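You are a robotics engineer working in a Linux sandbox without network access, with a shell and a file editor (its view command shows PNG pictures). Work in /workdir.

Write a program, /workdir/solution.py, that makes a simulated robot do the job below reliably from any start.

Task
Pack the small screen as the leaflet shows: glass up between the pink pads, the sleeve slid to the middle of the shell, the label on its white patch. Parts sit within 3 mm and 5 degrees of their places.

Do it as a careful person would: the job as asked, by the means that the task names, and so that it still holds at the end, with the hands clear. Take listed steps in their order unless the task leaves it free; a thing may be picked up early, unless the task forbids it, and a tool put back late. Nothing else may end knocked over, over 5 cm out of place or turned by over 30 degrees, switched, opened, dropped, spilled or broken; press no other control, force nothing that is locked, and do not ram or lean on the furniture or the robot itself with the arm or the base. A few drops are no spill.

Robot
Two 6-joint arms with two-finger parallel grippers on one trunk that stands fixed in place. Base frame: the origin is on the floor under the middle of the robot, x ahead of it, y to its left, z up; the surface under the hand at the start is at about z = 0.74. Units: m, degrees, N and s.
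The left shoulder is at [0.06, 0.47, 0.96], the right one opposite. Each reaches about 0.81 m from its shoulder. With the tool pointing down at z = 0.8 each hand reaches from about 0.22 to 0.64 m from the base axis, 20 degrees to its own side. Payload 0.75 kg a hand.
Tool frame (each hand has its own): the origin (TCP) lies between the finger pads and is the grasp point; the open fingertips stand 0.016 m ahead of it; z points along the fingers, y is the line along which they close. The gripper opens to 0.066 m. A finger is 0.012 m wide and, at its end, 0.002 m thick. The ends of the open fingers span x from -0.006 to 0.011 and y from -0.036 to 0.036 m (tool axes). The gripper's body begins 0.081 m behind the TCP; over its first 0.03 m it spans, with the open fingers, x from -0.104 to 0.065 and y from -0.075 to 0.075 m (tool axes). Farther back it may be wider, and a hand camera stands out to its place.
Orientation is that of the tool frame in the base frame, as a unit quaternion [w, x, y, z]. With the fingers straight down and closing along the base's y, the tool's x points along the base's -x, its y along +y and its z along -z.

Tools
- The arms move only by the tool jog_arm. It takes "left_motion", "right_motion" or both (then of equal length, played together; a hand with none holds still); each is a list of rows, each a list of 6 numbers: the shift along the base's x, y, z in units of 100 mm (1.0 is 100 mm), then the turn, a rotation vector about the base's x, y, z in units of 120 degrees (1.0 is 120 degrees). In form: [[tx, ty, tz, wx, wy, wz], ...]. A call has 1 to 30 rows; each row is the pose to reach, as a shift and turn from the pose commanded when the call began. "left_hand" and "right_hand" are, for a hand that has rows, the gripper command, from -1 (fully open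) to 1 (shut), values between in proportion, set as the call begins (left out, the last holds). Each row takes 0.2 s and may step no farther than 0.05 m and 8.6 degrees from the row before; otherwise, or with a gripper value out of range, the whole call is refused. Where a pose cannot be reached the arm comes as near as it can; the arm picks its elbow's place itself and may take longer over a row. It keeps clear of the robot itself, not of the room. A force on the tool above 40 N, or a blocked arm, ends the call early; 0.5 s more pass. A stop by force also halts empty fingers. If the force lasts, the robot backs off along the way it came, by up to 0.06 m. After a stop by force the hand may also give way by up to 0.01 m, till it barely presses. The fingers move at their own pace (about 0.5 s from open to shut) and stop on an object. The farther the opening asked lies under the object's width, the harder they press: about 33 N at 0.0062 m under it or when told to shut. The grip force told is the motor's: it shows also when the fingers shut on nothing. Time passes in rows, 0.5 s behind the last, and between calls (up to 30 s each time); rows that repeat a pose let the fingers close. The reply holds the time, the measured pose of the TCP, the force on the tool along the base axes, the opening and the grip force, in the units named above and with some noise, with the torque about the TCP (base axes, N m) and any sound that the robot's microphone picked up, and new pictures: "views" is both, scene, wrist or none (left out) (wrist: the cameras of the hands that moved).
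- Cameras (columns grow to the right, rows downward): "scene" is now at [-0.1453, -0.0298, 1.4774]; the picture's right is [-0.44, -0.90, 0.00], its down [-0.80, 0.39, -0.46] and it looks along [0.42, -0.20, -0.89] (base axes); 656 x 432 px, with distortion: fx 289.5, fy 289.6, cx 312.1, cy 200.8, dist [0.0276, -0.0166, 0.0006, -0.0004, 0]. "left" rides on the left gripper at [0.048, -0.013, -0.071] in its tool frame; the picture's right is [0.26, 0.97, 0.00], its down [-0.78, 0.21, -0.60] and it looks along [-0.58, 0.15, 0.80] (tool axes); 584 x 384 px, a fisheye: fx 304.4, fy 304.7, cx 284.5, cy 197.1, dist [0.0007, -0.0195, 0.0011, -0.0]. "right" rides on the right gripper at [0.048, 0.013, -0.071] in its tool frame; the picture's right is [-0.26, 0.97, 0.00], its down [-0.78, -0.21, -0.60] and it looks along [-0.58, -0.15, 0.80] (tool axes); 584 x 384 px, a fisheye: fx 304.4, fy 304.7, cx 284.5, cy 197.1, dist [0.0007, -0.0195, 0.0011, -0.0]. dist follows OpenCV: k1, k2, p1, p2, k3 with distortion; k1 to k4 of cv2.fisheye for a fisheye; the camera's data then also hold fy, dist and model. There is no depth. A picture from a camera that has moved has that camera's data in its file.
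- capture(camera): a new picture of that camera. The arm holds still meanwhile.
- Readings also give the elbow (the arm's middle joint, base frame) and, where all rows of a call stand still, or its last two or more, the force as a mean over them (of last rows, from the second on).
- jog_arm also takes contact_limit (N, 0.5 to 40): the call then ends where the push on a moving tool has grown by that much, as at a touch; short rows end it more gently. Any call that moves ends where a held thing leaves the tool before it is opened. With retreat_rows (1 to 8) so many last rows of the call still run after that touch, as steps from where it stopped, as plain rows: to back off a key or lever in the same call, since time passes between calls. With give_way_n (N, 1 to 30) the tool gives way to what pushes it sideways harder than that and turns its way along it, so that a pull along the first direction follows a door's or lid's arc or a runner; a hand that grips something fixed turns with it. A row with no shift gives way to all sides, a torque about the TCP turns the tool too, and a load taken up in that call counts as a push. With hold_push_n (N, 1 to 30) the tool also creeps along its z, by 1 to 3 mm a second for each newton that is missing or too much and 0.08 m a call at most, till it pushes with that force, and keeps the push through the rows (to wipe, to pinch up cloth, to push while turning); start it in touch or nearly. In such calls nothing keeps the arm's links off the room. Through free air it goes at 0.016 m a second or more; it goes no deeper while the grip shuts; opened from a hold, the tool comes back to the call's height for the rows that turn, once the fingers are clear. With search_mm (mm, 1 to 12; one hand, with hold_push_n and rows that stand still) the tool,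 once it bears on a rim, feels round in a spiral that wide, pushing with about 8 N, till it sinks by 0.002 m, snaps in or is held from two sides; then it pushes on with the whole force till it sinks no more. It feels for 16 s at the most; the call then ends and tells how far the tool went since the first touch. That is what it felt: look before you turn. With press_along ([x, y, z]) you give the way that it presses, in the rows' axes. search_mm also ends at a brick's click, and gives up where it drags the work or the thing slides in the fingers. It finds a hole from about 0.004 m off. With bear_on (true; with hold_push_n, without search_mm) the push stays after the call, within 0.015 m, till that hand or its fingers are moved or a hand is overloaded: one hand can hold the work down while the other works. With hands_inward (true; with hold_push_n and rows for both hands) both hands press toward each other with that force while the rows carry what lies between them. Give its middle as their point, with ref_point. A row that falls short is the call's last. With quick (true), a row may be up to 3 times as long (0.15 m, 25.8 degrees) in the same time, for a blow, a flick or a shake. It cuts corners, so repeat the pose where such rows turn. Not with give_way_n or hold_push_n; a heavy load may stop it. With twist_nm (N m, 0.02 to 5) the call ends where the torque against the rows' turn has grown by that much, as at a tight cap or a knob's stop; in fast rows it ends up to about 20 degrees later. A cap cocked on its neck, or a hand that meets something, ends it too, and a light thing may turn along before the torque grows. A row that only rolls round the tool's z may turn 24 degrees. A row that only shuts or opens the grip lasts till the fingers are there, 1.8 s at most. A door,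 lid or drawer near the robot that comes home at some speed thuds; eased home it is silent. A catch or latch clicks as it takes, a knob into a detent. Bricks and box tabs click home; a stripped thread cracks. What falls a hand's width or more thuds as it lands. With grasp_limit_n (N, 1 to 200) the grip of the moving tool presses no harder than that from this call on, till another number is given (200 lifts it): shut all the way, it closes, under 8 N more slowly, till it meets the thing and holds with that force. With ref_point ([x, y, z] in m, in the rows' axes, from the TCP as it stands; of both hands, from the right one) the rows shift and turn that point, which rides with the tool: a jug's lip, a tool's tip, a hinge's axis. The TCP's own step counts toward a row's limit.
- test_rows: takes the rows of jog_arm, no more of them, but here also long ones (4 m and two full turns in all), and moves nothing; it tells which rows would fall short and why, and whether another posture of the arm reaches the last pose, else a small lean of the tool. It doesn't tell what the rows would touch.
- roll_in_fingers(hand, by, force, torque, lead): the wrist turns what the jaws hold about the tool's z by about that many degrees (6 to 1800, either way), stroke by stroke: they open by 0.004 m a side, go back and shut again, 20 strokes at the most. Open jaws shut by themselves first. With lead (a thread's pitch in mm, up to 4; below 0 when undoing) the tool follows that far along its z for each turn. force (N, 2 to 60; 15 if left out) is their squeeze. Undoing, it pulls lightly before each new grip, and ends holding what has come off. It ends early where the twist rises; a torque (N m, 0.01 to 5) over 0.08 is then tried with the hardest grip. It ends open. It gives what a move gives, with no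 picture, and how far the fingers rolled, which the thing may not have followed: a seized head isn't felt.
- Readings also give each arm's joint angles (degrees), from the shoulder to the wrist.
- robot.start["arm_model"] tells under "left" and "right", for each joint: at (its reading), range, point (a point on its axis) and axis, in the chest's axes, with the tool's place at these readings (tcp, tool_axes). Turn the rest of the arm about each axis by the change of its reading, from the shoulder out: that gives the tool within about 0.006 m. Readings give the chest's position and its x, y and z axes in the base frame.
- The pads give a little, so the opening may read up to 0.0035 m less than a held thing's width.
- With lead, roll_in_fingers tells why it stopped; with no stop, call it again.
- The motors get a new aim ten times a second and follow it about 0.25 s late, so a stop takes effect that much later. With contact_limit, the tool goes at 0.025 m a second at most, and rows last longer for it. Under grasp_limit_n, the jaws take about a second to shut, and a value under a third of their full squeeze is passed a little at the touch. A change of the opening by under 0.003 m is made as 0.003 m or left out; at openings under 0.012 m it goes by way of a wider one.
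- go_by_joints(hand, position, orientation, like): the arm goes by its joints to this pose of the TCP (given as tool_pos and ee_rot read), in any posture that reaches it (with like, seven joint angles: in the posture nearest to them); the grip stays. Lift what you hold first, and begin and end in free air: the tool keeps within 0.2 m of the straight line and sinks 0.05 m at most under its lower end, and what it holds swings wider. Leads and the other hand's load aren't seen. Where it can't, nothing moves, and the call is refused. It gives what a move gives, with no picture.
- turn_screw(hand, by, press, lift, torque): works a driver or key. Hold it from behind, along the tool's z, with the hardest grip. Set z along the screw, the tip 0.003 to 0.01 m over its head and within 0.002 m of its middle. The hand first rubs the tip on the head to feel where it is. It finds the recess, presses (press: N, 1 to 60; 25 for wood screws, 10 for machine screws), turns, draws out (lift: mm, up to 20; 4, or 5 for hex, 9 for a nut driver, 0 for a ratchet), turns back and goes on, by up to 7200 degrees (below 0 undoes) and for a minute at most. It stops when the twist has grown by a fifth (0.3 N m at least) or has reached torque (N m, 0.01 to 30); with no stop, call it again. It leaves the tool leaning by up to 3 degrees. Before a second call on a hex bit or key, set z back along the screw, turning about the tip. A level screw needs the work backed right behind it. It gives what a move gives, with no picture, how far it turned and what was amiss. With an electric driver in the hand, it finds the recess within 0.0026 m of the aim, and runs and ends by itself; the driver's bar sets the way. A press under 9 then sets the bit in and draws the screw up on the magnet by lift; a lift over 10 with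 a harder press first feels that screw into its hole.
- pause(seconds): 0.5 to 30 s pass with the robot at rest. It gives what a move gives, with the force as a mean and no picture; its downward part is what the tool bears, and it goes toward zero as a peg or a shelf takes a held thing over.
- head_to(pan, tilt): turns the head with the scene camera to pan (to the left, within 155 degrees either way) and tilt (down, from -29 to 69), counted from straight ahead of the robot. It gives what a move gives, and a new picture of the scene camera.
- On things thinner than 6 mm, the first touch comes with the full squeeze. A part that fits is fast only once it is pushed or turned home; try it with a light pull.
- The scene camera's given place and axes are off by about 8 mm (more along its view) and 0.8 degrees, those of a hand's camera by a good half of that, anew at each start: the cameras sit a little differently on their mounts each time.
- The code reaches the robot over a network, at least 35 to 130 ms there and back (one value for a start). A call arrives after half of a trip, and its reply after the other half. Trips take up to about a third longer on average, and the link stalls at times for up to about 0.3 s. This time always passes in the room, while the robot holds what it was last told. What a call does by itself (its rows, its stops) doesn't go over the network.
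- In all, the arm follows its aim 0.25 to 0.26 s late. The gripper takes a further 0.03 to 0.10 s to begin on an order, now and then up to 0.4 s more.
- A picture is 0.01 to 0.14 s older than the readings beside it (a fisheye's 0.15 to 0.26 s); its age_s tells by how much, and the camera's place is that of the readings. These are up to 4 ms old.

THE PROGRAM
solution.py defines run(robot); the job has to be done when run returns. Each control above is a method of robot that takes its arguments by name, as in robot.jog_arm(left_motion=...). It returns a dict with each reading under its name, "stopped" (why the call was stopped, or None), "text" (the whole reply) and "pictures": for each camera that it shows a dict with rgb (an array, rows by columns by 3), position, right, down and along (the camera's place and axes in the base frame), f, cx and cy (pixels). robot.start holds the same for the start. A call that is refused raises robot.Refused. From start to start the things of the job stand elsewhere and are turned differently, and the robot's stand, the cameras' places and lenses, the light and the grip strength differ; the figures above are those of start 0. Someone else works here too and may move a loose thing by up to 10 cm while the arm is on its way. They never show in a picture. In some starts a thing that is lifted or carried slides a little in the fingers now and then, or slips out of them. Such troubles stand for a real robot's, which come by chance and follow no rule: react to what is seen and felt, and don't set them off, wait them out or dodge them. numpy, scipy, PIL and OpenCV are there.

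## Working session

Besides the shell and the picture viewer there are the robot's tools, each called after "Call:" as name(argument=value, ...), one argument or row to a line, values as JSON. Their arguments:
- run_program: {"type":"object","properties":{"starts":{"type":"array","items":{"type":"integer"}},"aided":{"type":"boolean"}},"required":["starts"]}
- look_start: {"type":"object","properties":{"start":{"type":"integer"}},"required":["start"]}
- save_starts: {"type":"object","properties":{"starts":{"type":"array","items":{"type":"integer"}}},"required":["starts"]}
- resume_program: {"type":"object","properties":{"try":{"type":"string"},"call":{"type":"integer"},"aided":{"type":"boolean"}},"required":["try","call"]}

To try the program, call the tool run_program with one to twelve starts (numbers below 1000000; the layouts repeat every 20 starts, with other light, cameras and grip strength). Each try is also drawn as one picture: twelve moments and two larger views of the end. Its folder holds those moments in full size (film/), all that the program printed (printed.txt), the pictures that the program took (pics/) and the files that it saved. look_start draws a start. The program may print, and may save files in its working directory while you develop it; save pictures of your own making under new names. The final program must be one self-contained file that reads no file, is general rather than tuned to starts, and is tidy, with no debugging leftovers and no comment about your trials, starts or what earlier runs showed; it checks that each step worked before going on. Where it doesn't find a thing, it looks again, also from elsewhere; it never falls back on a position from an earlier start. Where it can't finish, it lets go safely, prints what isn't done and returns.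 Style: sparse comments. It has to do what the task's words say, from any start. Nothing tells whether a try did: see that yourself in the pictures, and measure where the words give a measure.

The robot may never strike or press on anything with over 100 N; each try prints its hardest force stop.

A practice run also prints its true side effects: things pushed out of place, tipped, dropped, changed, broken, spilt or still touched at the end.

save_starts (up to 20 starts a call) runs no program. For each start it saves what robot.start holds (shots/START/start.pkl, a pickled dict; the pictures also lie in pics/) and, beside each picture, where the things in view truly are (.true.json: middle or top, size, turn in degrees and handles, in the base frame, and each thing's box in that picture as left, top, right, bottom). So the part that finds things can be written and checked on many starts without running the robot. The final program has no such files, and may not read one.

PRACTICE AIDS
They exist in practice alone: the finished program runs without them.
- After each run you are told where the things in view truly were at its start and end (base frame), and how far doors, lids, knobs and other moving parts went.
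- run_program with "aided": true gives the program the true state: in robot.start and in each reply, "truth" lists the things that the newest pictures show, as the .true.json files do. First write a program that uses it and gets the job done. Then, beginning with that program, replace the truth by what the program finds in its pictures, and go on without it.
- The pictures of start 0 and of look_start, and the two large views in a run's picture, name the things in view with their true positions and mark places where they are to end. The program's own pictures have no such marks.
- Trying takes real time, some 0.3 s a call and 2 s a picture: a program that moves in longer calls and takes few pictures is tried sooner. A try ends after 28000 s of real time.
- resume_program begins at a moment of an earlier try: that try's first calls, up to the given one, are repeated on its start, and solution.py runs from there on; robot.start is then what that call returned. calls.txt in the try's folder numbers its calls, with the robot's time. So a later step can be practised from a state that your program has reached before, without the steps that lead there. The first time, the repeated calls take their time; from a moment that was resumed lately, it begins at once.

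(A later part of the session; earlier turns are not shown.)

```bash
cd /workdir; cat src/p4_world.py; cat src/p5_task.py
```

```text
# ---------------------------------------------------------------- what is known of the room

TABLE_AREA = (0.17, 0.72, -0.62, 0.6)
VIEWS = ((0.11, 0), (0.18, 50), (0.18, -50))
HEIGHTS = (0, 0.02, 0.032, 0.05, 0.075, 0.11, 0.16, 0.22)
DETOURS = ((0, 0), (0, 0.05), (0.05, 0), (0.05, 0.1))
AROUND = ((0, 0), (4, 0), (-4, 0), (0, 4), (0, -4))
KINDS = {"rest": REST, "pad": PAD, "screen": SCREEN, "shell": SHELL, "sleeve": SLEEVE, "block": BLOCK, "label": LABEL}


class Thing:
    def __init__(self, name, kind, slot):
        self.name, self.look, self.slot = name, kind, slot
        self.kind = self.body = KINDS[kind]
        self.thin = kind in ("pad", "screen")
        self.pose = self.home = None

    def spread(self, place, yaw):
        return spread_of(place, place, *((8, 6) if self.thin else (0.1, 0.05)), yaw)


class World:
    """A Kalman filter over both arms' errors and the things' poses, and moves that keep clear of them."""

    def __init__(self, robot):
        self.robot = robot
        self.left, self.right = self.arms = [Arm(robot, side) for side in ("left", "right")]
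        size = len(ERRORS)
        for i, arm in enumerate(self.arms):
            arm.slot = np.arange(size) + i * size
        names = ("rest", "block", "first pad", "second pad", "screen", "shell", "sleeve", "label")
        self.things = {name: Thing(name, name.split()[-1], np.arange(6) + 2 * size + 6 * i)
                       for i, name in enumerate(names)}
        self.cov = np.diag(np.r_[ERRORS, ERRORS, np.ones(6 * len(names))] ** 2)
        self.fixed, self.tabletop, self.last_view = [(TRUNK, np.eye(4))], None, None

    def put(self, thing, pose, spread):
        thing.pose = pose
        self.cov[thing.slot] = self.cov[:, thing.slot] = 0
        self.cov[np.ix_(thing.slot, thing.slot)] = spread

    def let_go(self, arm, by=2):
        """What a hand held stays where the hand believed it to be."""
        thing, arm.held = arm.held, None
        pose = arm.pose @ arm.grip
        _, H = slopes(lambda x: to_twist(inv(pose) @ arm.pose_at(arm.q, arm.errors + x) @ arm.grip), len(ERRORS))
        if not thing.thin:
            pose, H[2:5] = flat(*pose[:2, 3], yaw_of(pose)), 0
        cross = H @ self.cov[arm.slot]
        self.cov[thing.slot], self.cov[:, thing.slot] = cross, cross.T
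        self.cov[np.ix_(thing.slot, thing.slot)] = cross[:, arm.slot] @ H.T + thing.spread(by, by)
        thing.pose, thing.body = pose, thing.kind if thing.kind in SQUEEZED else thing.body

    def loosen(self, thing, by):
        """Allows for a thing having slid by so many millimetres and degrees."""
        self.cov[np.ix_(thing.slot, thing.slot)] += spread_of(by, by, 0, 0, by)

    def lying(self, *but):
        return [t for t in self.things.values()
                if t.pose is not None and t not in but and all(t is not arm.held for arm in self.arms)]

    def other(self, arm):
        return self.left if arm is self.right else self.right

    def scenery(self, *but):
        return self.fixed + [(t.body, t.pose) for t in self.lying(*but)]

    def bodies(self, arm, *but):
        """Everything with a known shape, apart from an arm and what it holds."""
        found = self.scenery(*but)
        for other in self.arms:
            if other is not arm:
                found.append((hand_body(round(other.width / MM)), other.pose))
                if other.held and other.held not in but:
                    found.append((other.held.body, other.pose @ other.grip))
        return found

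    # ------------------------------------------------------------ seeing

    def picture(self, arm):
        distance, angle = gap_between(arm.last_look, arm.pose)
        kept, slot = np.exp(-distance / 0.15 - angle / 60), arm.slot[POSTURAL]
        arm.errors[POSTURAL] *= kept
        self.cov[slot] *= kept
        self.cov[:, slot] *= kept
        self.cov[slot, slot] += (1 - kept ** 2) * ERRORS[POSTURAL] ** 2
        arm.last_look = arm.pose
        self.last_view = arm.picture()
        self.other(arm).read(arm.reply)
        return self.last_view

    def aim(self, view, arm, thing, *but):
        """Prepares a view for looking at one thing: its camera's pose and what stands in the way."""
        view.pose = arm.pose @ arm.camera
        bodies = self.bodies(arm, thing, *but) + [(finger_shade(round(arm.width / MM)), arm.pose @ inv(TIP))]
        if arm.held and arm.held is not thing:
            bodies.append((arm.held.body, arm.pose @ arm.grip))
        view.blockers = [(body, inv(view.pose) @ T) for body, T in bodies]

    def relative(self, arm, thing, x):
        camera = arm.pose_at(arm.q, arm.errors + x[:-6]) @ arm.camera
        return inv(camera) @ thing.pose @ from_twist(x[-6:])

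    def expect(self, arm, thing):
        """A thing's pose in the camera, and how uncertain that is."""
        slots = np.r_[arm.slot, thing.slot]
        guess = self.relative(arm, thing, np.zeros(len(slots)))
        _, H = slopes(lambda x: to_twist(inv(guess) @ self.relative(arm, thing, x)), len(slots))
        return guess, H @ self.cov[np.ix_(slots, slots)] @ H.T

    def absorb(self, arm, thing, fit, limit=np.inf):
        """Takes a fit into the filter, unless it disagrees with it beyond the limit."""
        slots, measured = np.r_[arm.slot, thing.slot], fit.T @ from_twist(fit.rest)
        ray = inv(measured)[:3, 3]
        # Glare on the glass can shift one of the screen's edges.
        depth, tilt = (0.015, 2) if thing.kind is SCREEN else (0.003, 0.15)
        noise = 4 * inv(fit.information + inv(spread_of(300, 300, 300, 100, 100))) + spread_of(0.1, 0.1, 0.1, tilt, 0.1)
        noise[:3, :3] += depth ** 2 * np.outer(ray, ray)
        x = np.zeros(len(self.cov))
        for _ in range(3):
            miss, H = slopes(lambda d: to_twist(inv(measured) @ self.relative(arm, thing, x[slots] + d)), len(slots))
            S = H @ self.cov[np.ix_(slots, slots)] @ H.T + noise
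            gain, news = self.cov[:, slots] @ H.T @ inv(S), H @ x[slots] - miss
            x = gain @ news
        self.surprise = news @ inv(S) @ news  #dev
        if news @ inv(S) @ news > limit:
            return False
        self.cov -= gain @ S @ gain.T
        self.cov = (self.cov + self.cov.T) / 2
        for each in self.arms:
            each.errors = each.errors + x[each.slot]
        for each in self.things.values():
            if each.pose is not None:
                each.pose = each.pose @ from_twist(x[each.slot])
        return True

    def track(self, view, arm, thing, wanted):
        """Measures a thing where it is expected."""
        guess, spread = self.expect(arm, thing)
        if np.sqrt(spread[0, 0] + spread[1, 1]) > 10 * MM:
            return False
        spread = 4 * spread + spread_of(1, 1, 0.5, 0.5, 1)
        if spread[0, 0] + spread[1, 1] > (3 * MM) ** 2:
            guess = slide_search(view, thing.body, guess, 10 * MM, 6)
        fit = Fit(view, thing.body, guess, spread)
        return fit.good and (wanted or fit.quality > 0.85 and fit.count > 30) and self.absorb(arm, thing, fit, 40)

    def track_load(self, view, arm):
        """Measures how a thing sits between the fingers, where it may have slid and swung."""
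        self.aim(view, arm, arm.held)
        body, guess = arm.held.body, inv(view.pose) @ arm.pose @ arm.grip
        spread = np.diag(np.r_[np.array([3, 0.6, 3]) * MM, np.array([1, 4, 1]) * DEG] ** 2)
        if not arm.held.thin:
            spread = spread_of(1.5, 0.6, 0.3, 0.4, 1)
        fits = []
        for drop, swing in itertools.product((0, 4), (0, 8, -8, 16, -16)) if arm.held.thin else [(0, 0)]:
            start = guess @ shift(z=-drop * MM) @ turn("y", swing)
            fits.append(Fit(view, body, slide_search(view, body, start, 10 * MM, 0) if swing else start, spread,
                            (12, 8, 5, 3, 2, 2)))
            if fits[-1].good and fits[-1].quality > 0.92:
                break
        fit = max(fits, key=lambda f: f.good * f.quality)
        if fit.good:
            arm.grip = inv(arm.pose) @ view.pose @ fit.T
        return fit.good

    def places(self, view, thing, area, least):
        """Where in an area the picture looks like the thing, and no twin of it is known to be."""
        yaws = range(-90, 91, 6) if thing.look == "block" else range(0, 180, 6)
        twins = [t.pose[:2, 3] for t in self.lying(thing) if t.look == thing.look]
        return [flat(x, y, yaw, TABLE_Z + thing.thin * 0.01)
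                for score, x, y, yaw in candidates(view, thing.look, area, 3, yaws)
                if score > least and all(norm(twin - (x, y)) > 0.045 for twin in twins)]

    def resting(self, thing, T):
        """How a thin part comes to lie at a pose's place: as low as the things under it allow."""
        eye, place = shift(*T[:2, 3], 3), T[:3, 3]
        for _ in range(2):
            points = carry(T, np.mgrid[-48:48:49j, -24:24:25j, 0:1].reshape(3, -1).T * MM)
            rays = unit(points - eye[:3, 3])
            depth = np.min([body.cast(inv(eye) @ there, rays)[0] for body, there in self.scenery(thing)], 0)
            heights = np.maximum(eye[2, 3] + depth * rays[:, 2], TABLE_Z)
            along, across = (points - place).T[:2].T.dot(flat(0, 0, yaw_of(T))[:2, :2]).T
            z, pitch, roll = linprog([1, 0, 0], -np.c_[np.ones(len(rays)), along, across], -heights, bounds=(-1, 1)).x
            T = flat(*place[:2], yaw_of(T), z) @ turn("y", -np.arctan(pitch) / DEG) @ turn("x", np.arctan(roll) / DEG)
        return T

    def search(self, view, arm, thing):
        """Looks for a thing anywhere in the picture."""
        x, y = carry(view.pose, [0, 0, 0.15])[:2]
        for pose in self.places(view, thing, (x - 0.22, x + 0.22, y - 0.22, y + 0.22), 0.45):
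            if thing.pose is not None and thing.look != "block" and pose[:2, 0] @ thing.pose[:2, 0] < 0:
                pose = pose @ HALF_TURN
            starts, spread = [pose], spread_of(8, 8, 8, 5, 6)
            if thing.thin:
                starts = [self.resting(thing, pose @ shift(dx * MM, dy * MM)) for dx, dy in AROUND]
                spread = spread_of(8, 8, 2, 2, 6)
            fits = [(Fit(view, thing.body, slide_search(view, thing.body, inv(view.pose) @ T, 10 * MM, 6), spread,
                         (9, 7, 5, 3, 2, 2)), T) for T in starts]
            for f, T in fits: note('      hyp', sv(T), 'q %.2f n %d' % (f.quality, f.count), sv(view.pose @ f.T))  #dev
            merits = [fit.good * fit.quality - gap_between(T, view.pose @ fit.T)[1] / 200 for fit, T in fits]
            fit, pose = fits[np.argmax(merits)]
            if fit.good and fit.count > 30:
                if thing.thin:
                    self.put(thing, pose, spread_of(50, 50, 1.5, 2, 20))
                elif thing.pose is not None and self.absorb(arm, thing, fit, 25):
                    return True
                else:
                    self.put(thing, pose, thing.spread(50, 20))
                return self.absorb(arm, thing, fit)
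        return False

    def look(self, arm, *wanted):
        """Takes a picture and measures what it shows. Tells whether the wanted things were among it."""
        view, missing = self.picture(arm), []
        if arm.held in wanted and not self.track_load(view, arm):
            missing.append(arm.held)
        for thing in self.lying(*wanted) + [t for t in wanted if t is not arm.held]:
            self.aim(view, arm, thing)
            if thing.pose is not None:
                middle = carry(inv(view.pose), thing.pose[:3, 3])
                near = norm(middle) < 0.3 and view.within(view.pixels(middle), -60)
                if (near or thing in wanted) and self.track(view, arm, thing, thing in wanted):
                    continue
            if thing in wanted and not self.search(view, arm, thing):
                self.loosen(thing, 3)
                if thing.pose is None or not self.track(view, arm, thing, True):
                    missing.append(thing)
        return not missing

    def refine(self, arm, thing):
        """Measures a hand's load against the little that shows of a thing under it."""
        view = self.picture(arm)
        self.track_load(view, arm)
        self.aim(view, arm, thing)
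        guess, spread = self.expect(arm, thing)
        fit = Fit(view, thing.body, guess, 4 * spread + spread_of(1, 1, 0.3, 0.2, 0.3), (5, 3, 2, 2))
        return fit.quality > 0.7 and self.absorb(arm, thing, fit, 25)

    def chart(self, view):
        """Widens the table's known outline by the green that a picture shows."""
        xs, ys = np.arange(0.1, 0.8, 5 * MM), np.arange(-0.65, 0.65, 5 * MM)
        pixels, known = view.from_above(xs, ys, 0)
        green = np.uint8(known & (view.sample(pixels, view.colour("table")) > 0.7))
        rows, columns = cv2.morphologyEx(green, cv2.MORPH_OPEN, np.ones((7, 7), np.uint8)).nonzero()
        before = [self.tabletop.points] if self.tabletop else []
        self.tabletop = ConvexHull(np.vstack([*before, np.c_[xs[rows], ys[columns]]]))

    def calibrate(self, arm):
        """Finds the camera's seat from the fingers in its pictures."""
        for yaw in (0, 40, -40):
            arm.go(self.parking(arm) @ turn("z", yaw), 0.04)
            shots = []
            for width in (0.045, 0.02, OPEN):
                arm.open_to(width)
                shots.insert(0, (arm.picture(), arm.width))
            mount, quality = fit_mount(shots, arm.given_mount)
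            if quality > 0.7:
                arm.mount = mount
                return
        raise Trouble(f"the {arm.side} camera does not show its fingers")

    # ------------------------------------------------------------ moving

    @staticmethod
    def parking(arm):
        return shift(0.27, 0, 0.01) @ arm.base @ DOWN

    def room(self, arm, T, width=None, but=(), bodies=None, wary=0.0):
        """The clearance that a hand, with its load, has to spare at a pose."""
        hand = hand_body(round((arm.width if width is None else width) / MM))
        local = np.vstack([hand.points, hand.corners])
        need = np.minimum(0.1 * norm(local * [1, 0, 1], axis=1) - 0.5 * MM, 0.01)
        if arm.held and arm.held not in but:
            load = carry(arm.grip, arm.held.body.points[::3])
            local, need = np.vstack([local, load]), np.r_[need, np.full(len(load), 4 * MM)]
        points = carry(T, local)
        spare = min((points[:, 2] - TABLE_Z - need).min() + 1.5 * MM, 0.66 - np.abs(points[:, 1]).max())
        for body, there in self.bodies(arm, *but) if bodies is None else bodies:
            body = BULKS.get(body, body)
            if body.distance(there, T[:3, 3]) < 0.28:
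                spare = min(spare, (body.distance(there, points) - need).min(),
                            hand.distance(T, carry(there, body.corners)).min())
        # The robot keeps clear of its trunk by its own reckoning.
        q = arm.angles_for(T)
        reckoned = T if q is None else chain(arm.base, q)[-1] @ TIP
        return min(spare, TRUNK.distance(inv(reckoned), local).min() - arm.trunk_gap - wary)

    def is_clear(self, arm, start, goal):
        path, least = arm.line(start, goal, 0.025), min(-4, arm.ease(arm.pose) - 3)
        return bool(path) and all(self.room(arm, T) > 3 * MM and arm.ease(T) > least
                                  for T in [start, *map(arm.pose_at, path)])

    def route(self, arm, goal):
        """Stops that lead up as far as needed, across, and down; round about, where the hand has no room to turn."""
        detours = [shift(ahead, -inward * np.sign(arm.base[1, 3])) for ahead, inward in DETOURS]
        for first, last, height in itertools.product(detours, detours, HEIGHTS):
            start, end = (shift(z=max(TABLE_Z + height - T[2, 3], 0)) @ T for T in (arm.pose, goal))
            stops = [start, first @ start, last @ end, end]
            if (arm.keeps_posture(arm.pose, start) and arm.keeps_posture(end, goal)
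                    and all(self.is_clear(arm, *leg) for leg in zip(stops, stops[1:]))):
                return stops + [goal]
        return None

    def travel(self, arm, goal, pace=0.04):
        stops = self.route(arm, goal)
        if stops is None:
            raise Trouble(f"the {arm.side} arm has no free way")
        for T in stops:
            if not is_near(arm.pose, T, 3 * MM, 0.75):
                arm.go(T, pace)

    def park(self, arm):
        self.travel(arm, self.parking(arm))

    def viewpoint(self, arm, point, height, yaw, bodies=None):
        """A pose in reach, near the given yaw, from which a point is seen between the fingers."""
        outward = np.arctan2(*(point - arm.base[:3, 3])[1::-1]) / DEG
        for lean, swing in itertools.product((0, 15, 30, 45), (0, 30, -30, 60, -60, 90, -90)):
            T = (shift(*point) @ turn("z", outward) @ turn("y", -lean) @ turn("z", yaw + swing - outward)
                 @ shift(-0.35 * height, 0, height) @ DOWN)
            if arm.ease(T) > 4 and self.room(arm, T, bodies=bodies) > 0.015:
                return T
        return None

    def view_from(self, arm, point, height, yaw, *wanted):
        self.park(self.other(arm))
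        T = self.viewpoint(arm, point, height, yaw)
        if T is None:
            return False
        self.travel(arm, T)
        return self.look(arm, *wanted)

    def by_distance(self, T):
        return sorted(self.arms, key=lambda arm: norm((T - arm.base)[:2, 3]))

    def survey(self, *wanted):
        """Rough places of things, from the head's camera."""
        for arm in self.arms:
            if not arm.held:
                self.park(arm)
        view = View(self.robot.head_to(pan=0, tilt=52)["pictures"]["scene"])
        view.blockers = [(body, inv(view.pose) @ T) for body, T in self.bodies(None, *self.things.values())]
        if not self.tabletop:
            self.chart(view)
        if len(self.fixed) == 1:
            score, x, y, yaw = candidates(view, "leaflet", (0.4, 0.76, -0.4, 0.4), 1, range(-72, 73, 4), 5 * MM)[0]
            if score > 0.6:
                self.fixed.append((LEAFLET, flat(x, y, yaw)))
                view.blockers.append((LEAFLET, inv(view.pose) @ flat(x, y, yaw)))
        for thing in wanted:
            thing.pose = None
        for thing in wanted:
            for pose in self.places(view, thing, TABLE_AREA, 0.64)[:1]:
                self.put(thing, pose, thing.spread(20, 6))

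    def find(self, thing, by=None):
        """Measures a thing from above: where it was, around there, then wherever it may be."""
        last = thing.pose
        for _ in range(2):
            if thing.pose is not None:
                nearest, point = self.by_distance(thing.pose)[0], thing.pose[:3, 3].copy()
                for arm, (height, yaw) in itertools.product(dict.fromkeys((by or nearest, nearest)), VIEWS):
                    if self.view_from(arm, point, height, yaw, thing):
                        return
            self.survey(thing)
        for x, y in itertools.product((0.26, 0.45), np.arange(-0.5, 0.55, 0.2)):
            if self.view_from(self.by_distance(shift(x, y))[0], np.array([x, y, TABLE_Z]), 0.2, 0, thing):
                return
        self.put(thing, last, thing.spread(20, 10))
        raise Trouble(f"the {thing.name} is nowhere to be seen")


# ---------------------------------------------------------------- handling

# For gripping a thing by its long sides: its width in the grip, the opening to ask for, the most force,
# the fingertips' heights and their places along it (mm).
Grip = collections.namedtuple("Grip", "width opening force heights places")
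GRIPS = {PAD: Grip(0.046, 0.046, 5, (-2.5, -1, 0.4, 1.8), (3, 20, -14)),
         SCREEN: Grip(0.049, 0, 10, (-2.5, -1, 0.4, 1.8), (3, 20, -14)),
         SHELL: Grip(0.056, 0, 10, (4, 6), (26, -26)), SLEEVE: Grip(0.059, 0, 6, (4,), (10, -20))}


def side_grasp(along, height, lean, flip=0):
    """A pose of the fingertips on a thing; along counts toward the camera, as does a positive lean."""
    return turn("z", flip) @ shift(-along * MM, 0, height + 4 * MM * abs(np.sin(lean * DEG))) @ turn("y", -lean) @ DOWN


def side_grasps(thing, places=None):
    grip = GRIPS[thing.kind]
    return [side_grasp(along, height * MM, lean, flip) for along in places or grip.places
            for lean in (0, 10, -10, 20, -20, 30, -30) for height in grip.heights for flip in (0, 180)]


def holds(arm, thing):
    return arm.width > GRIPS[thing.kind].width - 5 * MM and arm.squeeze > 0.4


class Handler(World):
    """Picking things up and setting them down."""

    def suits(self, arm, T, width, but, margin):
        """Whether a hand has room at a pose, and reach there and above. The margin is for joints and trunk."""
        return (min(arm.ease(T), arm.ease(shift(z=0.03) @ T)) > margin
                and self.room(arm, T, width, but, self.scenery(*but), margin * MM) > 0)

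    def can_grip(self, arm, thing, grasp, opening, margin):
        """Whether the fingers have room both open and closed on a thing."""
        return all(self.suits(arm, thing.pose @ grasp, width, (thing,), margin)
                   for width in (opening, GRIPS[thing.kind].width + 2 * MM))

    def plan_move(self, thing, goal, but=(), arms=None, margin=1):
        """An arm, a grasp and a goal (the one given or its half turn) that suit both ends of a move."""
        for arm, grasp in itertools.product(arms or self.by_distance(thing.pose), side_grasps(thing)):
            if self.can_grip(arm, thing, grasp, OPEN, margin):
                for there in (goal, goal @ HALF_TURN):
                    if self.suits(arm, there @ grasp, OPEN, (thing, *but), margin):
                        return arm, grasp, there
        return None

    def confirm(self, arm, thing, *also):
        """Measures a thing again, which has to be about where it was."""
        before = thing.pose
        if not self.look(arm, thing, *also) or not is_near(before, thing.pose, 0.015, 12):
            raise Trouble(f"the {thing.name} is not where it was")

    @staticmethod
    def poise(arm, goal, within, height):
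        """Comes to rest so high above a pose, on the shoulder's arc through it."""
        way = arm.levers()[:, 1]
        above = shift(*way * height / way[2]) @ goal
        arm.go(above, 0.006)
        arm.settle(above, (within, within, 2), axes=np.c_[np.eye(3)[:, :2], unit(way)])

    def descend(self, arm, goal, within, height=3 * MM):
        self.poise(arm, goal, within, height)
        arm.sink_to(goal[2, 3])

    def clasp(self, arm, thing, grasp, landmark, opening=OPEN):
        self.park(self.other(arm))
        arm.open_to(OPEN)
        for height in (0.05, 0.025):
            self.travel(arm, shift(z=height) @ thing.pose @ grasp)
            self.confirm(arm, landmark)
        arm.open_to(opening)
        self.descend(arm, thing.pose @ grasp, 1.5 if opening == OPEN else 0.8)
        # The fingers would ride over a thin part's edge, unless they bear on what it lies on.
        grip, shallow = GRIPS[thing.kind], thing.thin and self.room(arm, shift(z=-3 * MM) @ arm.pose, but=(thing,)) < 0
        if shallow:
            arm.sink(2 * MM)
        arm.open_to(grip.opening, grip.force, 2.5 * MM * shallow)
        if abs(arm.width - grip.width) > 5 * MM:
            raise Trouble(f"the {thing.name} is not between the fingers")

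    def take(self, arm, thing, grasp):
        self.clasp(arm, thing, grasp, thing)
        seat = inv(thing.pose) @ arm.pose
        seat[1, 3] = 0
        arm.held, arm.grip, thing.home = thing, inv(seat), thing.pose
        if thing.kind in SQUEEZED:
            thing.body = SQUEEZED[thing.kind](arm.width)
        arm.lift(0.012)
        self.check_load(arm)

    def check_load(self, arm):
        """Measures the load, and gives it up if it is no longer between the fingers."""
        thing, before = arm.held, arm.grip
        seen = self.track_load(self.picture(arm), arm)
        if not (gap_between(before, arm.grip)[0] < 6 * MM and (seen or holds(arm, thing))):
            raise Trouble(f"the {thing.name} has slipped")

    def release(self, arm, width):
        self.let_go(arm)
        arm.open_to(width)
        arm.lift(0.03)

    def set_down(self, arm, goal):
        thing = arm.held
        self.travel(arm, shift(z=0.012) @ goal @ inv(arm.grip), 0.025)
        self.look(arm, thing)
        self.descend(arm, shift(z=0.3 * MM) @ goal @ inv(arm.grip), 1, 5 * MM)
        self.release(arm, OPEN)

    def move(self, thing, goal):
        """Carries a thing to a place on the table."""
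        plan = self.plan_move(thing, goal)
        if plan is None:
            raise Trouble(f"no hand can move the {thing.name}")
        arm, grasp, goal = plan
        self.take(arm, thing, grasp)
        self.set_down(arm, goal)
        self.confirm(arm, thing)

    def clear_hands(self):
        """Puts back what the hands still hold, and lifts them clear."""
        for arm in self.arms:
            if arm.held and arm.held.kind in GRIPS and holds(arm, arm.held):
                self.set_down(arm, arm.held.home)
            elif arm.held and arm.held.kind in GRIPS:
                self.let_go(arm, 50)
            if not arm.held and arm.width > 0.04:
                arm.open_to(OPEN)
            if not arm.held and arm.pose[2, 3] < TABLE_Z + 0.03:
                arm.lift(0.03)
        for arm in self.arms:
            if not arm.held:
                arm.open_to(OPEN)
```

Call:
run_program(
  starts=[129,123,149,127,143,128,131,132,134,135],
)

```text
start 129: the program ran to its end; ended at 1116 s after 721 calls; force stops 0; side effects: none; picture: runs/096_start129/film.png
truly, at the start (base frame, m): moulded screen shell middle [0.453, -0.025, 0.747], turned -167.0 degrees; foam pad middle [0.508, 0.131, 0.756], turned -50.0 degrees; small phone screen middle [0.581, 0.192, 0.756], turned -50.0 degrees; foam pad middle [0.653, 0.253, 0.756], turned -50.0 degrees; card sleeve middle [0.325, -0.16, 0.749], turned -142.0 degrees; sleeve label middle [0.339, -0.321, 0.785], turned -11.0 degrees; ribbed pad rest middle [0.581, 0.192, 0.747], turned -140.0 degrees; label block middle [0.365, -0.326, 0.762], turned -101.0 degrees; sleeve leaflet middle [0.64, -0.161, 0.873], turned -140.0 degrees
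truly, at the end (base frame, m): moulded screen shell middle [0.428, -0.003, 0.748], turned 112.0 degrees; foam pad middle [0.428, -0.002, 0.752], turned -68.0 degrees; card sleeve middle [0.428, -0.002, 0.749], turned -68.0 degrees; sleeve label middle [0.427, -0.002, 0.757], turned 113.0 degrees; label block middle [0.365, -0.326, 0.762], turned -101.0 degrees; ribbed pad rest middle [0.581, 0.192, 0.747], turned -140.0 degrees
Trying again, since the shell is not where it was.
Trying again, since the sleeve does not come into line.
label (-0.0 0.3 0.0 | 0.0 0.0 1.0)
label (0.5 0.4 0.0 | 0.0 0.0 1.0)

start 123: the program ran to its end; ended at 762 s after 476 calls; force stops 0; side effects: none; picture: runs/096_start123/film.png
truly, at the start (base frame, m): moulded screen shell middle [0.489, 0.019, 0.747], turned -139.0 degrees; foam pad middle [0.376, 0.192, 0.756], turned -3.0 degrees; small phone screen middle [0.38, 0.287, 0.756], turned -3.0 degrees; foam pad middle [0.385, 0.382, 0.756], turned -3.0 degrees; card sleeve middle [0.377, -0.137, 0.749], turned 142.0 degrees; sleeve label middle [0.567, -0.33, 0.785], turned 8.0 degrees; ribbed pad rest middle [0.38, 0.287, 0.747], turned -93.0 degrees
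truly, at the end (base frame, m): moulded screen shell middle [0.394, -0.085, 0.748], turned -60.0 degrees; foam pad middle [0.394, -0.084, 0.752], turned -60.0 degrees; card sleeve middle [0.394, -0.086, 0.749], turned -60.0 degrees; sleeve label middle [0.394, -0.085, 0.757], turned 120.0 degrees; ribbed pad rest middle [0.38, 0.287, 0.747], turned -93.0 degrees; label block middle [0.594, -0.326, 0.762], turned -82.0 degrees
label (-0.0 -0.5 0.0 | -0.0 0.0 0.0)
label (0.0 -0.5 0.0 | 0.0 0.0 -0.0)

start 149: the program ran to its end; ended at 1019 s after 625 calls; force stops 0; side effects: none; picture: runs/096_start149/film.png
truly, at the start (base frame, m): moulded screen shell middle [0.453, -0.025, 0.747], turned -167.0 degrees; foam pad middle [0.508, 0.13, 0.756], turned -50.0 degrees; small phone screen middle [0.581, 0.192, 0.756], turned -50.0 degrees; foam pad middle [0.653, 0.253, 0.756], turned -50.0 degrees; card sleeve middle [0.325, -0.16, 0.749], turned -142.0 degrees; sleeve label middle [0.339, -0.321, 0.785], turned -11.0 degrees; ribbed pad rest middle [0.581, 0.192, 0.747], turned -140.0 degrees; sleeve leaflet middle [0.64, -0.161, 0.873], turned -140.0 degrees; label block middle [0.365, -0.327, 0.762], turned -101.0 degrees
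truly, at the end (base frame, m): moulded screen shell middle [0.325, 0.074, 0.748], turned 136.0 degrees; foam pad middle [0.325, 0.074, 0.745], turned 136.0 degrees; small phone screen middle [0.326, 0.074, 0.749], turned 136.0 degrees; foam pad middle [0.326, 0.074, 0.752], turned -44.0 degrees; card sleeve middle [0.326, 0.074, 0.749], turned -45.0 degrees; sleeve label middle [0.326, 0.074, 0.757], turned 134.0 degrees; label block middle [0.365, -0.326, 0.762], turned -101.0 degrees; ribbed pad rest middle [0.581, 0.192, 0.747], turned -140.0 degrees
Trying again, since the second pad does not lie in the shell.
label (-0.5 -0.3 0.0 | 0.0 0.0 -1.0)
label (-0.0 -0.3 -0.0 | 0.0 0.0 -1.0)

start 127: the program ran to its end; ended at 882 s after 558 calls; force stops 0; side effects: none; picture: runs/096_start127/film.png
truly, at the start (base frame, m): moulded screen shell middle [0.358, 0.054, 0.747], turned 158.0 degrees; foam pad middle [0.374, 0.223, 0.756], turned -4.0 degrees; small phone screen middle [0.381, 0.318, 0.756], turned -4.0 degrees; foam pad middle [0.388, 0.412, 0.756], turned -4.0 degrees; card sleeve middle [0.335, -0.092, 0.749], turned 146.0 degrees; sleeve label middle [0.463, -0.233, 0.785], turned 38.0 degrees; ribbed pad rest middle [0.381, 0.318, 0.747], turned -94.0 degrees; sleeve leaflet middle [0.593, 0.11, 0.873], turned -95.0 degrees; label block middle [0.484, -0.216, 0.762], turned -52.0 degrees
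truly, at the end (base frame, m): moulded screen shell middle [0.332, -0.061, 0.748], turned -70.0 degrees; foam pad middle [0.332, -0.06, 0.752], turned -70.0 degrees; card sleeve middle [0.331, -0.06, 0.749], turned -70.0 degrees; sleeve label middle [0.332, -0.06, 0.757], turned 108.0 degrees; ribbed pad rest middle [0.381, 0.318, 0.747], turned -94.0 degrees; label block middle [0.484, -0.216, 0.762], turned -52.0 degrees
label (0.5 -0.4 0.0 | 0.0 0.0 -1.0)
label (0.5 -0.4 0.0 | 0.0 0.0 -1.0)

start 143: the program ran to its end; ended at 783 s after 470 calls; force stops 0; side effects: none; picture: runs/096_start143/film.png
truly, at the start (base frame, m): moulded screen shell middle [0.489, 0.019, 0.747], turned -139.0 degrees; foam pad middle [0.376, 0.192, 0.756], turned -3.0 degrees; small phone screen middle [0.38, 0.287, 0.756], turned -3.0 degrees; foam pad middle [0.385, 0.382, 0.756], turned -3.0 degrees; card sleeve middle [0.377, -0.137, 0.749], turned 142.0 degrees; sleeve label middle [0.567, -0.329, 0.785], turned 8.0 degrees; ribbed pad rest middle [0.38, 0.287, 0.747], turned -93.0 degrees
truly, at the end (base frame, m): moulded screen shell middle [0.396, -0.086, 0.748], turned -58.0 degrees; foam pad middle [0.395, -0.086, 0.752], turned -58.0 degrees; card sleeve middle [0.395, -0.086, 0.749], turned -58.0 degrees; sleeve label middle [0.396, -0.086, 0.757], turned 121.0 degrees; ribbed pad rest middle [0.38, 0.287, 0.747], turned -93.0 degrees; label block middle [0.594, -0.326, 0.762], turned -82.0 degrees
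Trying again, since the shell is not where it was.
label (-0.5 -0.5 -0.0 | -0.0 0.0 0.0)
label (-0.5 -0.5 -0.0 | -0.0 0.0 0.0)

start 128: the program ran to its end; ended at 1512 s after 648 calls; force stops 0; side effects: none; picture: runs/096_start128/film.png
truly, at the start (base frame, m): moulded screen shell middle [0.25, 0.096, 0.747], turned -78.0 degrees; foam pad middle [0.32, 0.265, 0.756], turned 27.0 degrees; small phone screen middle [0.277, 0.35, 0.756], turned 27.0 degrees; foam pad middle [0.234, 0.434, 0.756], turned 27.0 degrees; card sleeve middle [0.352, -0.092, 0.749], turned 32.0 degrees; sleeve label middle [0.447, -0.285, 0.785], turned 5.0 degrees; ribbed pad rest middle [0.277, 0.35, 0.747], turned -63.0 degrees; sleeve leaflet middle [0.596, 0.152, 0.873], turned -89.0 degrees; label block middle [0.473, -0.282, 0.762], turned -85.0 degrees
truly, at the end (base frame, m): foam pad middle [0.32, 0.265, 0.756], turned 27.0 degrees; small phone screen middle [0.277, 0.35, 0.756], turned 27.0 degrees; foam pad middle [0.234, 0.434, 0.756], turned 27.0 degrees; card sleeve middle [0.352, -0.092, 0.749], turned 32.0 degrees; sleeve label middle [0.447, -0.285, 0.785], turned 5.0 degrees; ribbed pad rest middle [0.277, 0.35, 0.747], turned -63.0 degrees; label block middle [0.473, -0.282, 0.762], turned -85.0 degrees; sleeve leaflet middle [0.593, 0.169, 0.873], turned -90.0 degrees; sealed ampelvo carton middle [0.717, 0.535, 0.791], turned -92.0 degrees
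Trying again, since the shell is not where it was.
Trying again, since there is no room to load the shell.
Trying again, since there is no room to load the shell.
Trying again, since there is no room to load the shell.
Trying again, since there is no room to load the shell.
Trying again, since there is no room to load the shell.
Trying again, since there is no room to load the shell.
Trying again, since there is no room to load the shell.
Trying again, since there is no room to load the shell.
Trying again, since there is no room to load the shell.
Trying again, since there is no room to load the shell.
Trying again, since there is no room to load the shell.
Trying again, since the shell is not where it was.
Trying again, since there is no room to load the shell.
Stopped: the shell is nowhere to be seen. Not done: laying the first pad in, laying the screen in, laying the second pad in, sliding the sleeve on, bringing the label to its patch, laying the label down, pressing the label on, checking the sleeve, checking the label.

start 131: the program ran to its end; ended at 952 s after 499 calls; force stops 0; side effects: none; picture: runs/096_start131/film.png
truly, at the start (base frame, m): moulded screen shell middle [0.34, -0.211, 0.747], turned -145.0 degrees; foam pad middle [0.323, 0.018, 0.756], turned -14.0 degrees; small phone screen middle [0.347, 0.11, 0.756], turned -14.0 degrees; foam pad middle [0.37, 0.202, 0.756], turned -14.0 degrees; card sleeve middle [0.48, -0.356, 0.749], turned 124.0 degrees; sleeve label middle [0.331, -0.468, 0.785], turned -11.0 degrees; ribbed pad rest middle [0.347, 0.11, 0.747], turned -104.0 degrees; label block middle [0.357, -0.473, 0.762], turned -101.0 degrees; sleeve leaflet middle [0.586, -0.07, 0.873], turned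 -89.0 degrees
truly, at the end (base frame, m): moulded screen shell middle [0.278, -0.115, 0.747], turned 121.0 degrees; foam pad middle [0.278, -0.114, 0.744], turned 121.0 degrees; small phone screen middle [0.349, 0.113, 0.756], turned -15.0 degrees; foam pad middle [0.37, 0.202, 0.756], turned -14.0 degrees; card sleeve middle [0.48, -0.356, 0.749], turned 124.0 degrees; sleeve label middle [0.331, -0.468, 0.785], turned -11.0 degrees; label block middle [0.357, -0.473, 0.762], turned -101.0 degrees; ribbed pad rest middle [0.347, 0.11, 0.747], turned -104.0 degrees
Trying again, since the screen is not where it was.
Trying again, since the screen is not where it was.
Trying again, since the screen is not where it was.
Trying again, since the shell is not where it was.
Trying again, since the screen is not where it was.
Trying again, since the screen is not where it was.
Trying again, since the screen is not where it was.
Trying again, since the screen is not where it was.
Trying again, since the screen is not where it was.
Trying again, since the shell is not where it was.
Trying again, since the screen is not where it was.
Trying again, since the shell is not where it was.
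Trying again, since the left arm was stopped: stopped in row 5 (left hand): the held thing left the tool; the commanded pose is now the measured one.
Trying again, since the screen is not where it was.
Stopped: the shell is not where it was. Not done: laying the screen in, laying the second pad in, sliding the sleeve on, bringing the label to its patch, laying the label down, pressing the label on, checking the sleeve, checking the label.

start 132: the program ran to its end; ended at 743 s after 478 calls; force stops 0; side effects: none; picture: runs/096_start132/film.png
truly, at the start (base frame, m): moulded screen shell middle [0.382, -0.034, 0.747], turned 167.0 degrees; foam pad middle [0.336, 0.126, 0.756], turned 3.0 degrees; small phone screen middle [0.33, 0.221, 0.756], turned 3.0 degrees; foam pad middle [0.325, 0.316, 0.756], turned 3.0 degrees; card sleeve middle [0.43, -0.217, 0.749], turned -169.0 degrees; sleeve label middle [0.53, -0.309, 0.785], turned -34.0 degrees; ribbed pad rest middle [0.33, 0.221, 0.747], turned -87.0 degrees; sleeve leaflet middle [0.631, 0.078, 0.873], turned -70.0 degrees
truly, at the end (base frame, m): moulded screen shell middle [0.35, -0.135, 0.748], turned -65.0 degrees; foam pad middle [0.35, -0.134, 0.752], turned -65.0 degrees; card sleeve middle [0.35, -0.134, 0.749], turned 114.0 degrees; sleeve label middle [0.349, -0.134, 0.757], turned 114.0 degrees; ribbed pad rest middle [0.33, 0.221, 0.747], turned -87.0 degrees; label block middle [0.552, -0.324, 0.762], turned -124.0 degrees
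label (-0.5 0.5 0.0 | -0.0 0.0 -0.0)
label (-0.5 0.5 0.0 | 0.0 0.0 0.0)

start 134: the program ran to its end; ended at 883 s after 562 calls; force stops 0; side effects: none; picture: runs/096_start134/film.png
truly, at the start (base frame, m): moulded screen shell middle [0.365, 0.033, 0.747], turned 177.0 degrees; foam pad middle [0.337, 0.16, 0.756], turned 6.0 degrees; small phone screen middle [0.328, 0.255, 0.756], turned 6.0 degrees; foam pad middle [0.318, 0.349, 0.756], turned 6.0 degrees; card sleeve middle [0.315, -0.069, 0.749], turned 16.0 degrees; sleeve label middle [0.495, -0.255, 0.785], turned 8.0 degrees; ribbed pad rest middle [0.328, 0.255, 0.747], turned -84.0 degrees; label block middle [0.522, -0.251, 0.762], turned -82.0 degrees; sleeve leaflet middle [0.6, 0.032, 0.873], turned -79.0 degrees; sealed ampelvo carton middle [0.717, 0.535, 0.791], turned -93.0 degrees; sealed ampelvo carton middle [0.723, 0.67, 0.791], turned -88.0 degrees
truly, at the end (base frame, m): moulded screen shell middle [0.434, -0.083, 0.748], turned -72.0 degrees; foam pad middle [0.433, -0.082, 0.752], turned -72.0 degrees; card sleeve middle [0.434, -0.083, 0.749], turned -72.0 degrees; sleeve label middle [0.431, -0.082, 0.757], turned 106.0 degrees; ribbed pad rest middle [0.328, 0.255, 0.747], turned -84.0 degrees; label block middle [0.522, -0.251, 0.762], turned -82.0 degrees; sealed ampelvo carton middle [0.717, 0.535, 0.791], turned -93.0 degrees
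label (2.0 1.6 0.0 | 0.0 0.0 -1.0)
label (2.0 1.6 -0.0 | 0.0 0.0 -1.0)

start 135: the program ran to its end; ended at 893 s after 597 calls; force stops 0; side effects: none; picture: runs/096_start135/film.png
truly, at the start (base frame, m): moulded screen shell middle [0.336, -0.073, 0.747], turned 44.0 degrees; foam pad middle [0.309, 0.073, 0.756], turned 3.0 degrees; small phone screen middle [0.304, 0.168, 0.756], turned 3.0 degrees; foam pad middle [0.298, 0.263, 0.756], turned 3.0 degrees; card sleeve middle [0.323, -0.203, 0.749], turned 16.0 degrees; sleeve label middle [0.458, -0.396, 0.785], turned 8.0 degrees; label block middle [0.485, -0.392, 0.762], turned -82.0 degrees; sleeve leaflet middle [0.628, -0.097, 0.873], turned -80.0 degrees; ribbed pad rest middle [0.304, 0.168, 0.747], turned -87.0 degrees
truly, at the end (base frame, m): moulded screen shell middle [0.334, -0.171, 0.748], turned -73.0 degrees; foam pad middle [0.334, -0.17, 0.752], turned -73.0 degrees; card sleeve middle [0.334, -0.169, 0.749], turned -73.0 degrees; sleeve label middle [0.334, -0.17, 0.757], turned 107.0 degrees; label block middle [0.485, -0.392, 0.762], turned -82.0 degrees; ribbed pad rest middle [0.304, 0.168, 0.747], turned -87.0 degrees
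Trying again, since the left arm was stopped: stopped in row 18 (left hand): the held thing left the tool; the commanded pose is now the measured one.
label (-0.5 0.5 -0.0 | -0.0 0.0 -0.0)
label (-0.5 0.5 -0.0 | -0.0 0.0 0.0)
```

```bash
cd /workdir/dev; cat n.sh; grep -n "" ../runs/096_start128/notes.txt | head -80 | cut -c1-220
```

```text
#!/bin/bash
# n.sh run a b : notes between calls a and b, compact
awk -v a=${2:-0} -v b=${3:-99999} '{n=substr($1,2)+0; if ($1 ~ /^\[/) p=(n>=a && n<=b); if (p) print}' /workdir/runs/$1/notes.txt | grep -vE '^\[[0-9]*\] look.* ok | rest  |open . 66' | sed -E 's/ +/ /g; s/ dq .*//' | cut -c1-135
1:[2]     open l 66.0 -> 65.9 f 0.0 moved [0. 0. 0.]
2:[2]     open r 66.0 -> 65.9 f 0.1 moved [0. 0. 0.]
3:[2]     open l 66.0 -> 65.9 f 0.0 moved [0. 0. 0.]
4:[2]     open r 66.0 -> 65.9 f 0.1 moved [0. 0. 0.]
5:[4]     open l 45.0 -> 45.0 f 0.0 moved [ 0.48 -0.1  -0.02]
6:[7]     open l 20.0 -> 20.2 f 0.1 moved [-0.1  0.   0. ]
7:[10]     open l 66.0 -> 65.5 f 0.0 moved [-0.1  -0.03  0.1 ]
8:[15]     open r 45.0 -> 45.0 f 0.0 moved [ 0.65 -0.43 -0.01]
9:[18]     open r 20.0 -> 20.2 f 0.1 moved [-0.1 -0.2  0.1]
10:[21]     open r 66.0 -> 65.9 f 0.1 moved [-0.03 -0.13  0.11]
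11:[27]       hyp (243.6 113.5 740.0 | 0.0 0.0 102.0) q 0.79 n 137 (247.7 108.4 742.2 | 2.4 -1.8 101.6)
12:[27]     l shell      q 0.79 n 137 d 198 chi   2.7 inn (5.5 21.6 2.2 | 2.4 -1.8 -0.4) (264.4 104.2 740.0 | 0.0 -0.0 101.1)
13:[27] look left ['shell'] ok (243.4 105.4 847.1 | -179.0 2.3 179.7) dq [ 0.57  0.3   0.06  1.93 -2.22 -0.13] z -0.3
14:[33]       hyp (246.8 102.3 740.0 | 0.0 0.0 102.0) q 0.83 n 123 (248.0 105.0 744.5 | -0.2 -0.7 103.5)
15:[33]     r shell      q 0.83 n 123 d 206 chi   1.5 inn (4.0 15.9 4.5 | -0.3 -0.7 2.4) (259.6 100.2 740.0 | 0.0 -0.0 101.4)
16:[33] look right ['shell'] ok (240.4 81.1 847.4 | -179.9 -0.1 -151.5) dq [-1.1   0.36  0.11 -0.11 -0.22  0.8 ] z -0.1
17:[37]       hyp (359.3 -90.6 740.0 | 0.0 0.0 30.0) q 0.95 n 182 (360.6 -91.2 738.2 | -0.0 -1.2 32.6)
18:[37]     r sleeve     q 0.95 n 182 d 211 chi   4.0 inn (-13.8 -5.0 -1.8 | -0.0 -1.2 2.6) (357.3 -92.7 740.0 | -0.0 -0.0 32.0)
19:[37] look right ['sleeve'] ok (330.2 -80.3 849.8 | -179.6 -0.5 179.9) dq [-1.08  0.48 -0.19  0.15  0.61  1.1 ] z 0.3
20:[40]       hyp (475.5 -289.3 740.0 | 0.0 0.0 6.0) q 0.98 n 247 (476.3 -288.4 739.3 | -0.5 -0.5 5.2)
21:[40]     r block      q 0.98 n 247 d 209 chi   3.9 inn (-20.3 -13.8 -0.7 | -0.5 -0.5 -0.8) (475.0 -287.3 740.0 | -0.0 -0.0 4.9)
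22:[40] look right ['block'] ok (455.4 -272.9 850.4 | 179.7 -0.3 179.9) dq [-1.21  0.58 -0.4   0.6   0.96  1.  ] z 0.5
23:[44]       hyp (284.0 355.1 740.0 | 0.0 0.0 24.0) q 0.96 n 73 (283.8 350.9 739.5 | -0.0 0.2 26.4)
24:[44]     l rest       q 0.96 n  73 d 201 chi   1.2 inn (-18.3 -7.3 -0.5 | -0.0 0.2 2.4) (285.3 351.2 740.0 | -0.0 0.0 26.3)
25:[44] look left ['rest'] ok (260.3 367.2 848.3 | -180.0 0.1 179.7) dq [-0.57  0.52 -0.26  1.68 -2.55 -0.87] z -0.2
26:[48] look left [] ok (250.7 6.6 902.7 | 179.6 0.0 89.8) dq [-0.57  0.52 -0.26  1.68 -2.55 -0.87] z -0.2
27:[48] table [[0.175, -0.32], [0.24, -0.63], [0.37, -0.635], [0.795, -0.635], [0.795, -0.065], [0.75, 0.5], [0.655, 0.645], [0.24, 0.645], [0.18, 0.015], [0.175, -0.2]]
28:[48]     open l 66.0 -> 65.5 f 0.1 moved [0. 0. 0.]
29:[48]     open r 66.0 -> 65.9 f 0.2 moved [0. 0. 0.]
30:[48]     open l 66.0 -> 65.5 f 0.1 moved [0. 0. 0.]
31:[48]     open r 66.0 -> 65.9 f 0.2 moved [0. 0. 0.]
32:[53]     r block      q 1.00 n 232 d 215 chi   1.2 inn (0.4 0.1 -0.1 | -0.3 -0.2 0.1) (474.5 -288.1 740.0 | -0.0 -0.0 4.6)
33:[53] look right ['block'] ok (436.9 -287.7 851.2 | 179.9 0.0 179.8) dq [-1.34  0.52 -0.29  0.69  0.99  1.14] z 0.6
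34:[53] room 39.0 39.0 41.95139437285217 (-44.0 0.0 21.4 | 180.0 20.0 180.0)
35:[53]     open l 66.0 -> 65.5 f 0.0 moved [0. 0. 0.]
36:[53]     open r 66.0 -> 65.9 f 0.1 moved [0. 0. 0.]
37:[53]     open l 66.0 -> 65.5 f 0.0 moved [0. 0. 0.]
38:[53]     open r 66.0 -> 65.9 f 0.1 moved [0. 0. 0.]
39:[57]     l shell      q 0.85 n 128 d 207 chi   0.8 inn (-0.1 0.3 0.2 | 0.7 0.1 0.1) (256.6 96.2 740.0 | 0.0 0.0 101.0)
40:[57] look left ['shell'] ok (218.4 97.5 849.9 | 180.0 -0.0 179.9) dq [-0.8   0.54 -0.26  1.83 -2.52 -1.02] z -0.2
41:[57]     open l 66.0 -> 65.5 f 0.1 moved [0. 0. 0.]
42:[61]     l shell      q 0.97 n 136 d 153 chi   0.8 inn (-0.7 -0.3 -0.4 | 0.0 0.5 -0.1) (255.7 96.8 740.0 | 0.0 0.0 100.9)
43:[61] look left ['shell'] ok (260.3 70.1 794.9 | -179.7 0.3 -79.5) dq [-0.92  0.53 -0.26  1.81 -2.25 -1.15] z -0.1
44:[64] look left ['shell'] MISSING q 0.00 n 136 (261.3 71.3 770.2 | 179.9 -0.1 -79.1) dq [-0.92  0.53 -0.26  1.81 -2.25 -1.15] z -0.1
45:[64] TROUBLE the shell is not where it was
46:[64]     open l 66.0 -> 65.5 f 0.1 moved [0. 0. 0.]
47:[64]     open r 66.0 -> 65.9 f 0.0 moved [0. 0. 0.]
48:[64]     open l 66.0 -> 65.5 f 0.1 moved [0. 0. 0.]
49:[64]     open r 66.0 -> 65.9 f 0.0 moved [0. 0. 0.]
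50:[68] look left ['shell'] MISSING q 0.00 n 123 (217.6 97.5 848.4 | 179.7 -0.3 -179.8) dq [-0.92  0.53 -0.26  1.81 -2.25 -1.15] z -0.1
51:[71] look left ['shell'] MISSING q 0.00 n 136 (216.2 49.0 922.0 | -179.8 -0.1 -130.2) dq [-0.92  0.53 -0.26  1.81 -2.25 -1.15] z -0.1
52:[75] look left ['shell'] MISSING q 0.00 n 136 (214.6 145.1 920.5 | -179.9 0.1 129.8) dq [-0.92  0.53 -0.26  1.81 -2.25 -1.15] z -0.1
53:[81]       hyp (225.8 -682.7 740.0 | 0.0 0.0 12.0) q 0.19 n 96 (238.6 -683.5 741.7 | 0.4 -2.0 0.7)
54:[81]       hyp (258.3 -707.7 740.0 | 0.0 0.0 102.0) q 0.17 n 132 (240.6 -708.2 740.7 | -6.5 -3.3 93.1)
55:[81]       hyp (395.8 -675.2 740.0 | 0.0 0.0 0.0) q 0.38 n 60 (390.3 -680.8 747.7 | 1.0 -6.6 3.8)
56:[81] look right ['shell'] MISSING q 0.38 n 60 (188.6 -499.4 938.3 | 179.9 -0.1 -179.7) dq [-1.24  0.54 -0.32  0.69  0.97  1.23] z 0.6
57:[84] look right ['shell'] MISSING q 0.38 n 60 (190.6 -299.1 940.0 | -179.9 -0.0 -179.9) dq [-1.24  0.54 -0.32  0.69  0.97  1.23] z 0.6
58:[87] look right ['shell'] MISSING q 0.38 n 60 (190.0 -99.1 940.8 | -179.9 -0.1 -180.0) dq [-1.24  0.54 -0.32  0.69  0.97  1.23] z 0.6
59:[91] look left ['shell'] MISSING q 0.38 n 60 (191.4 101.2 940.5 | -179.9 -0.1 179.9) dq [-0.92  0.53 -0.26  1.81 -2.25 -1.15] z -0.1
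60:[94] look left ['shell'] MISSING q 0.38 n 60 (190.3 300.9 940.7 | -180.0 0.1 180.0) dq [-0.92  0.53 -0.26  1.81 -2.25 -1.15] z -0.1
61:[97] look left ['shell'] MISSING q 0.38 n 60 (190.5 500.2 940.4 | 179.8 0.1 180.0) dq [-0.92  0.53 -0.26  1.81 -2.25 -1.15] z -0.1
62:[101]       hyp (413.3 -676.1 740.0 | 0.0 0.0 0.0) q 0.20 n 118 (404.0 -679.1 750.2 | 1.7 -3.6 1.7)
63:[101]       hyp (315.8 -681.1 740.0 | 0.0 0.0 6.0) q 0.17 n 127 (317.2 -681.3 745.7 | 1.0 0.5 -0.6)
64:[101]       hyp (448.3 -706.1 740.0 | 0.0 0.0 102.0) q 0.18 n 119 (436.0 -712.2 738.8 | -3.8 -1.1 91.1)
65:[101] look right ['shell'] MISSING q 0.18 n 119 (381.0 -500.2 940.6 | 179.9 0.1 -179.8) dq [-1.24  0.54 -0.32  0.69  0.97  1.23] z 0.6
66:[104] look right ['shell'] MISSING q 0.18 n 119 (379.6 -299.7 940.2 | -179.8 -0.1 -179.9) dq [-1.24  0.54 -0.32  0.69  0.97  1.23] z 0.6
67:[108]     r sleeve     q 0.90 n 134 d 287 chi   2.0 inn (0.2 -1.5 -0.7 | 0.5 0.2 -0.1) (355.2 -93.7 740.0 | 0.0 0.0 31.3)
68:[108]       hyp (556.8 -40.3 740.0 | 0.0 0.0 0.0) q 0.70 n 96 (565.5 -35.9 745.1 | 1.9 -5.1 0.2)
69:[108]     r shell      q 0.70 n  96 d 368 chi  13.4 inn (6.8 4.2 7.5 | 2.0 -4.5 0.2) (564.3 -36.2 740.0 | 0.0 -0.0 0.2)
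70:[108] look right ['shell'] ok (379.4 -99.4 940.3 | 179.9 -0.2 180.0) dq [-1.29  0.47 -0.17  1.02  1.    1.39] z 0.7
71:[108] TROUBLE there is no room to load the shell
72:[108]     open l 66.0 -> 65.5 f 0.1 moved [0. 0. 0.]
73:[108]     open r 66.0 -> 65.9 f 0.0 moved [0. 0. 0.]
74:[108]     open l 66.0 -> 65.5 f 0.1 moved [0. 0. 0.]
75:[108]     open r 66.0 -> 65.9 f 0.0 moved [0. 0. 0.]
76:[115]       hyp (756.7 -132.9 740.0 | 0.0 0.0 -18.0) q 0.00 n 70 (744.1 -139.4 740.0 | 0.0 0.0 -24.0)
77:[115]       hyp (529.2 -20.4 740.0 | 0.0 0.0 -84.0) q 0.35 n 74 (535.4 -6.6 739.8 | -2.8 -2.3 -90.9)
78:[115] look left ['shell'] MISSING q 0.27 n 73 (490.2 0.2 825.3 | -157.6 20.8 -175.6) dq [-1.1   0.53 -0.26  1.81 -2.25 -1.11] z -0.1
79:[119]       hyp (717.1 -107.2 740.0 | 0.0 0.0 -12.0) q 0.25 n 126 (721.6 -110.8 733.4 | -9.5 -0.5 -19.7)
80:[119]       hyp (659.6 -89.7 740.0 | 0.0 0.0 -18.0) q 0.41 n 79 (647.7 -83.4 736.8 | -9.6 -0.4 -19.8)
```

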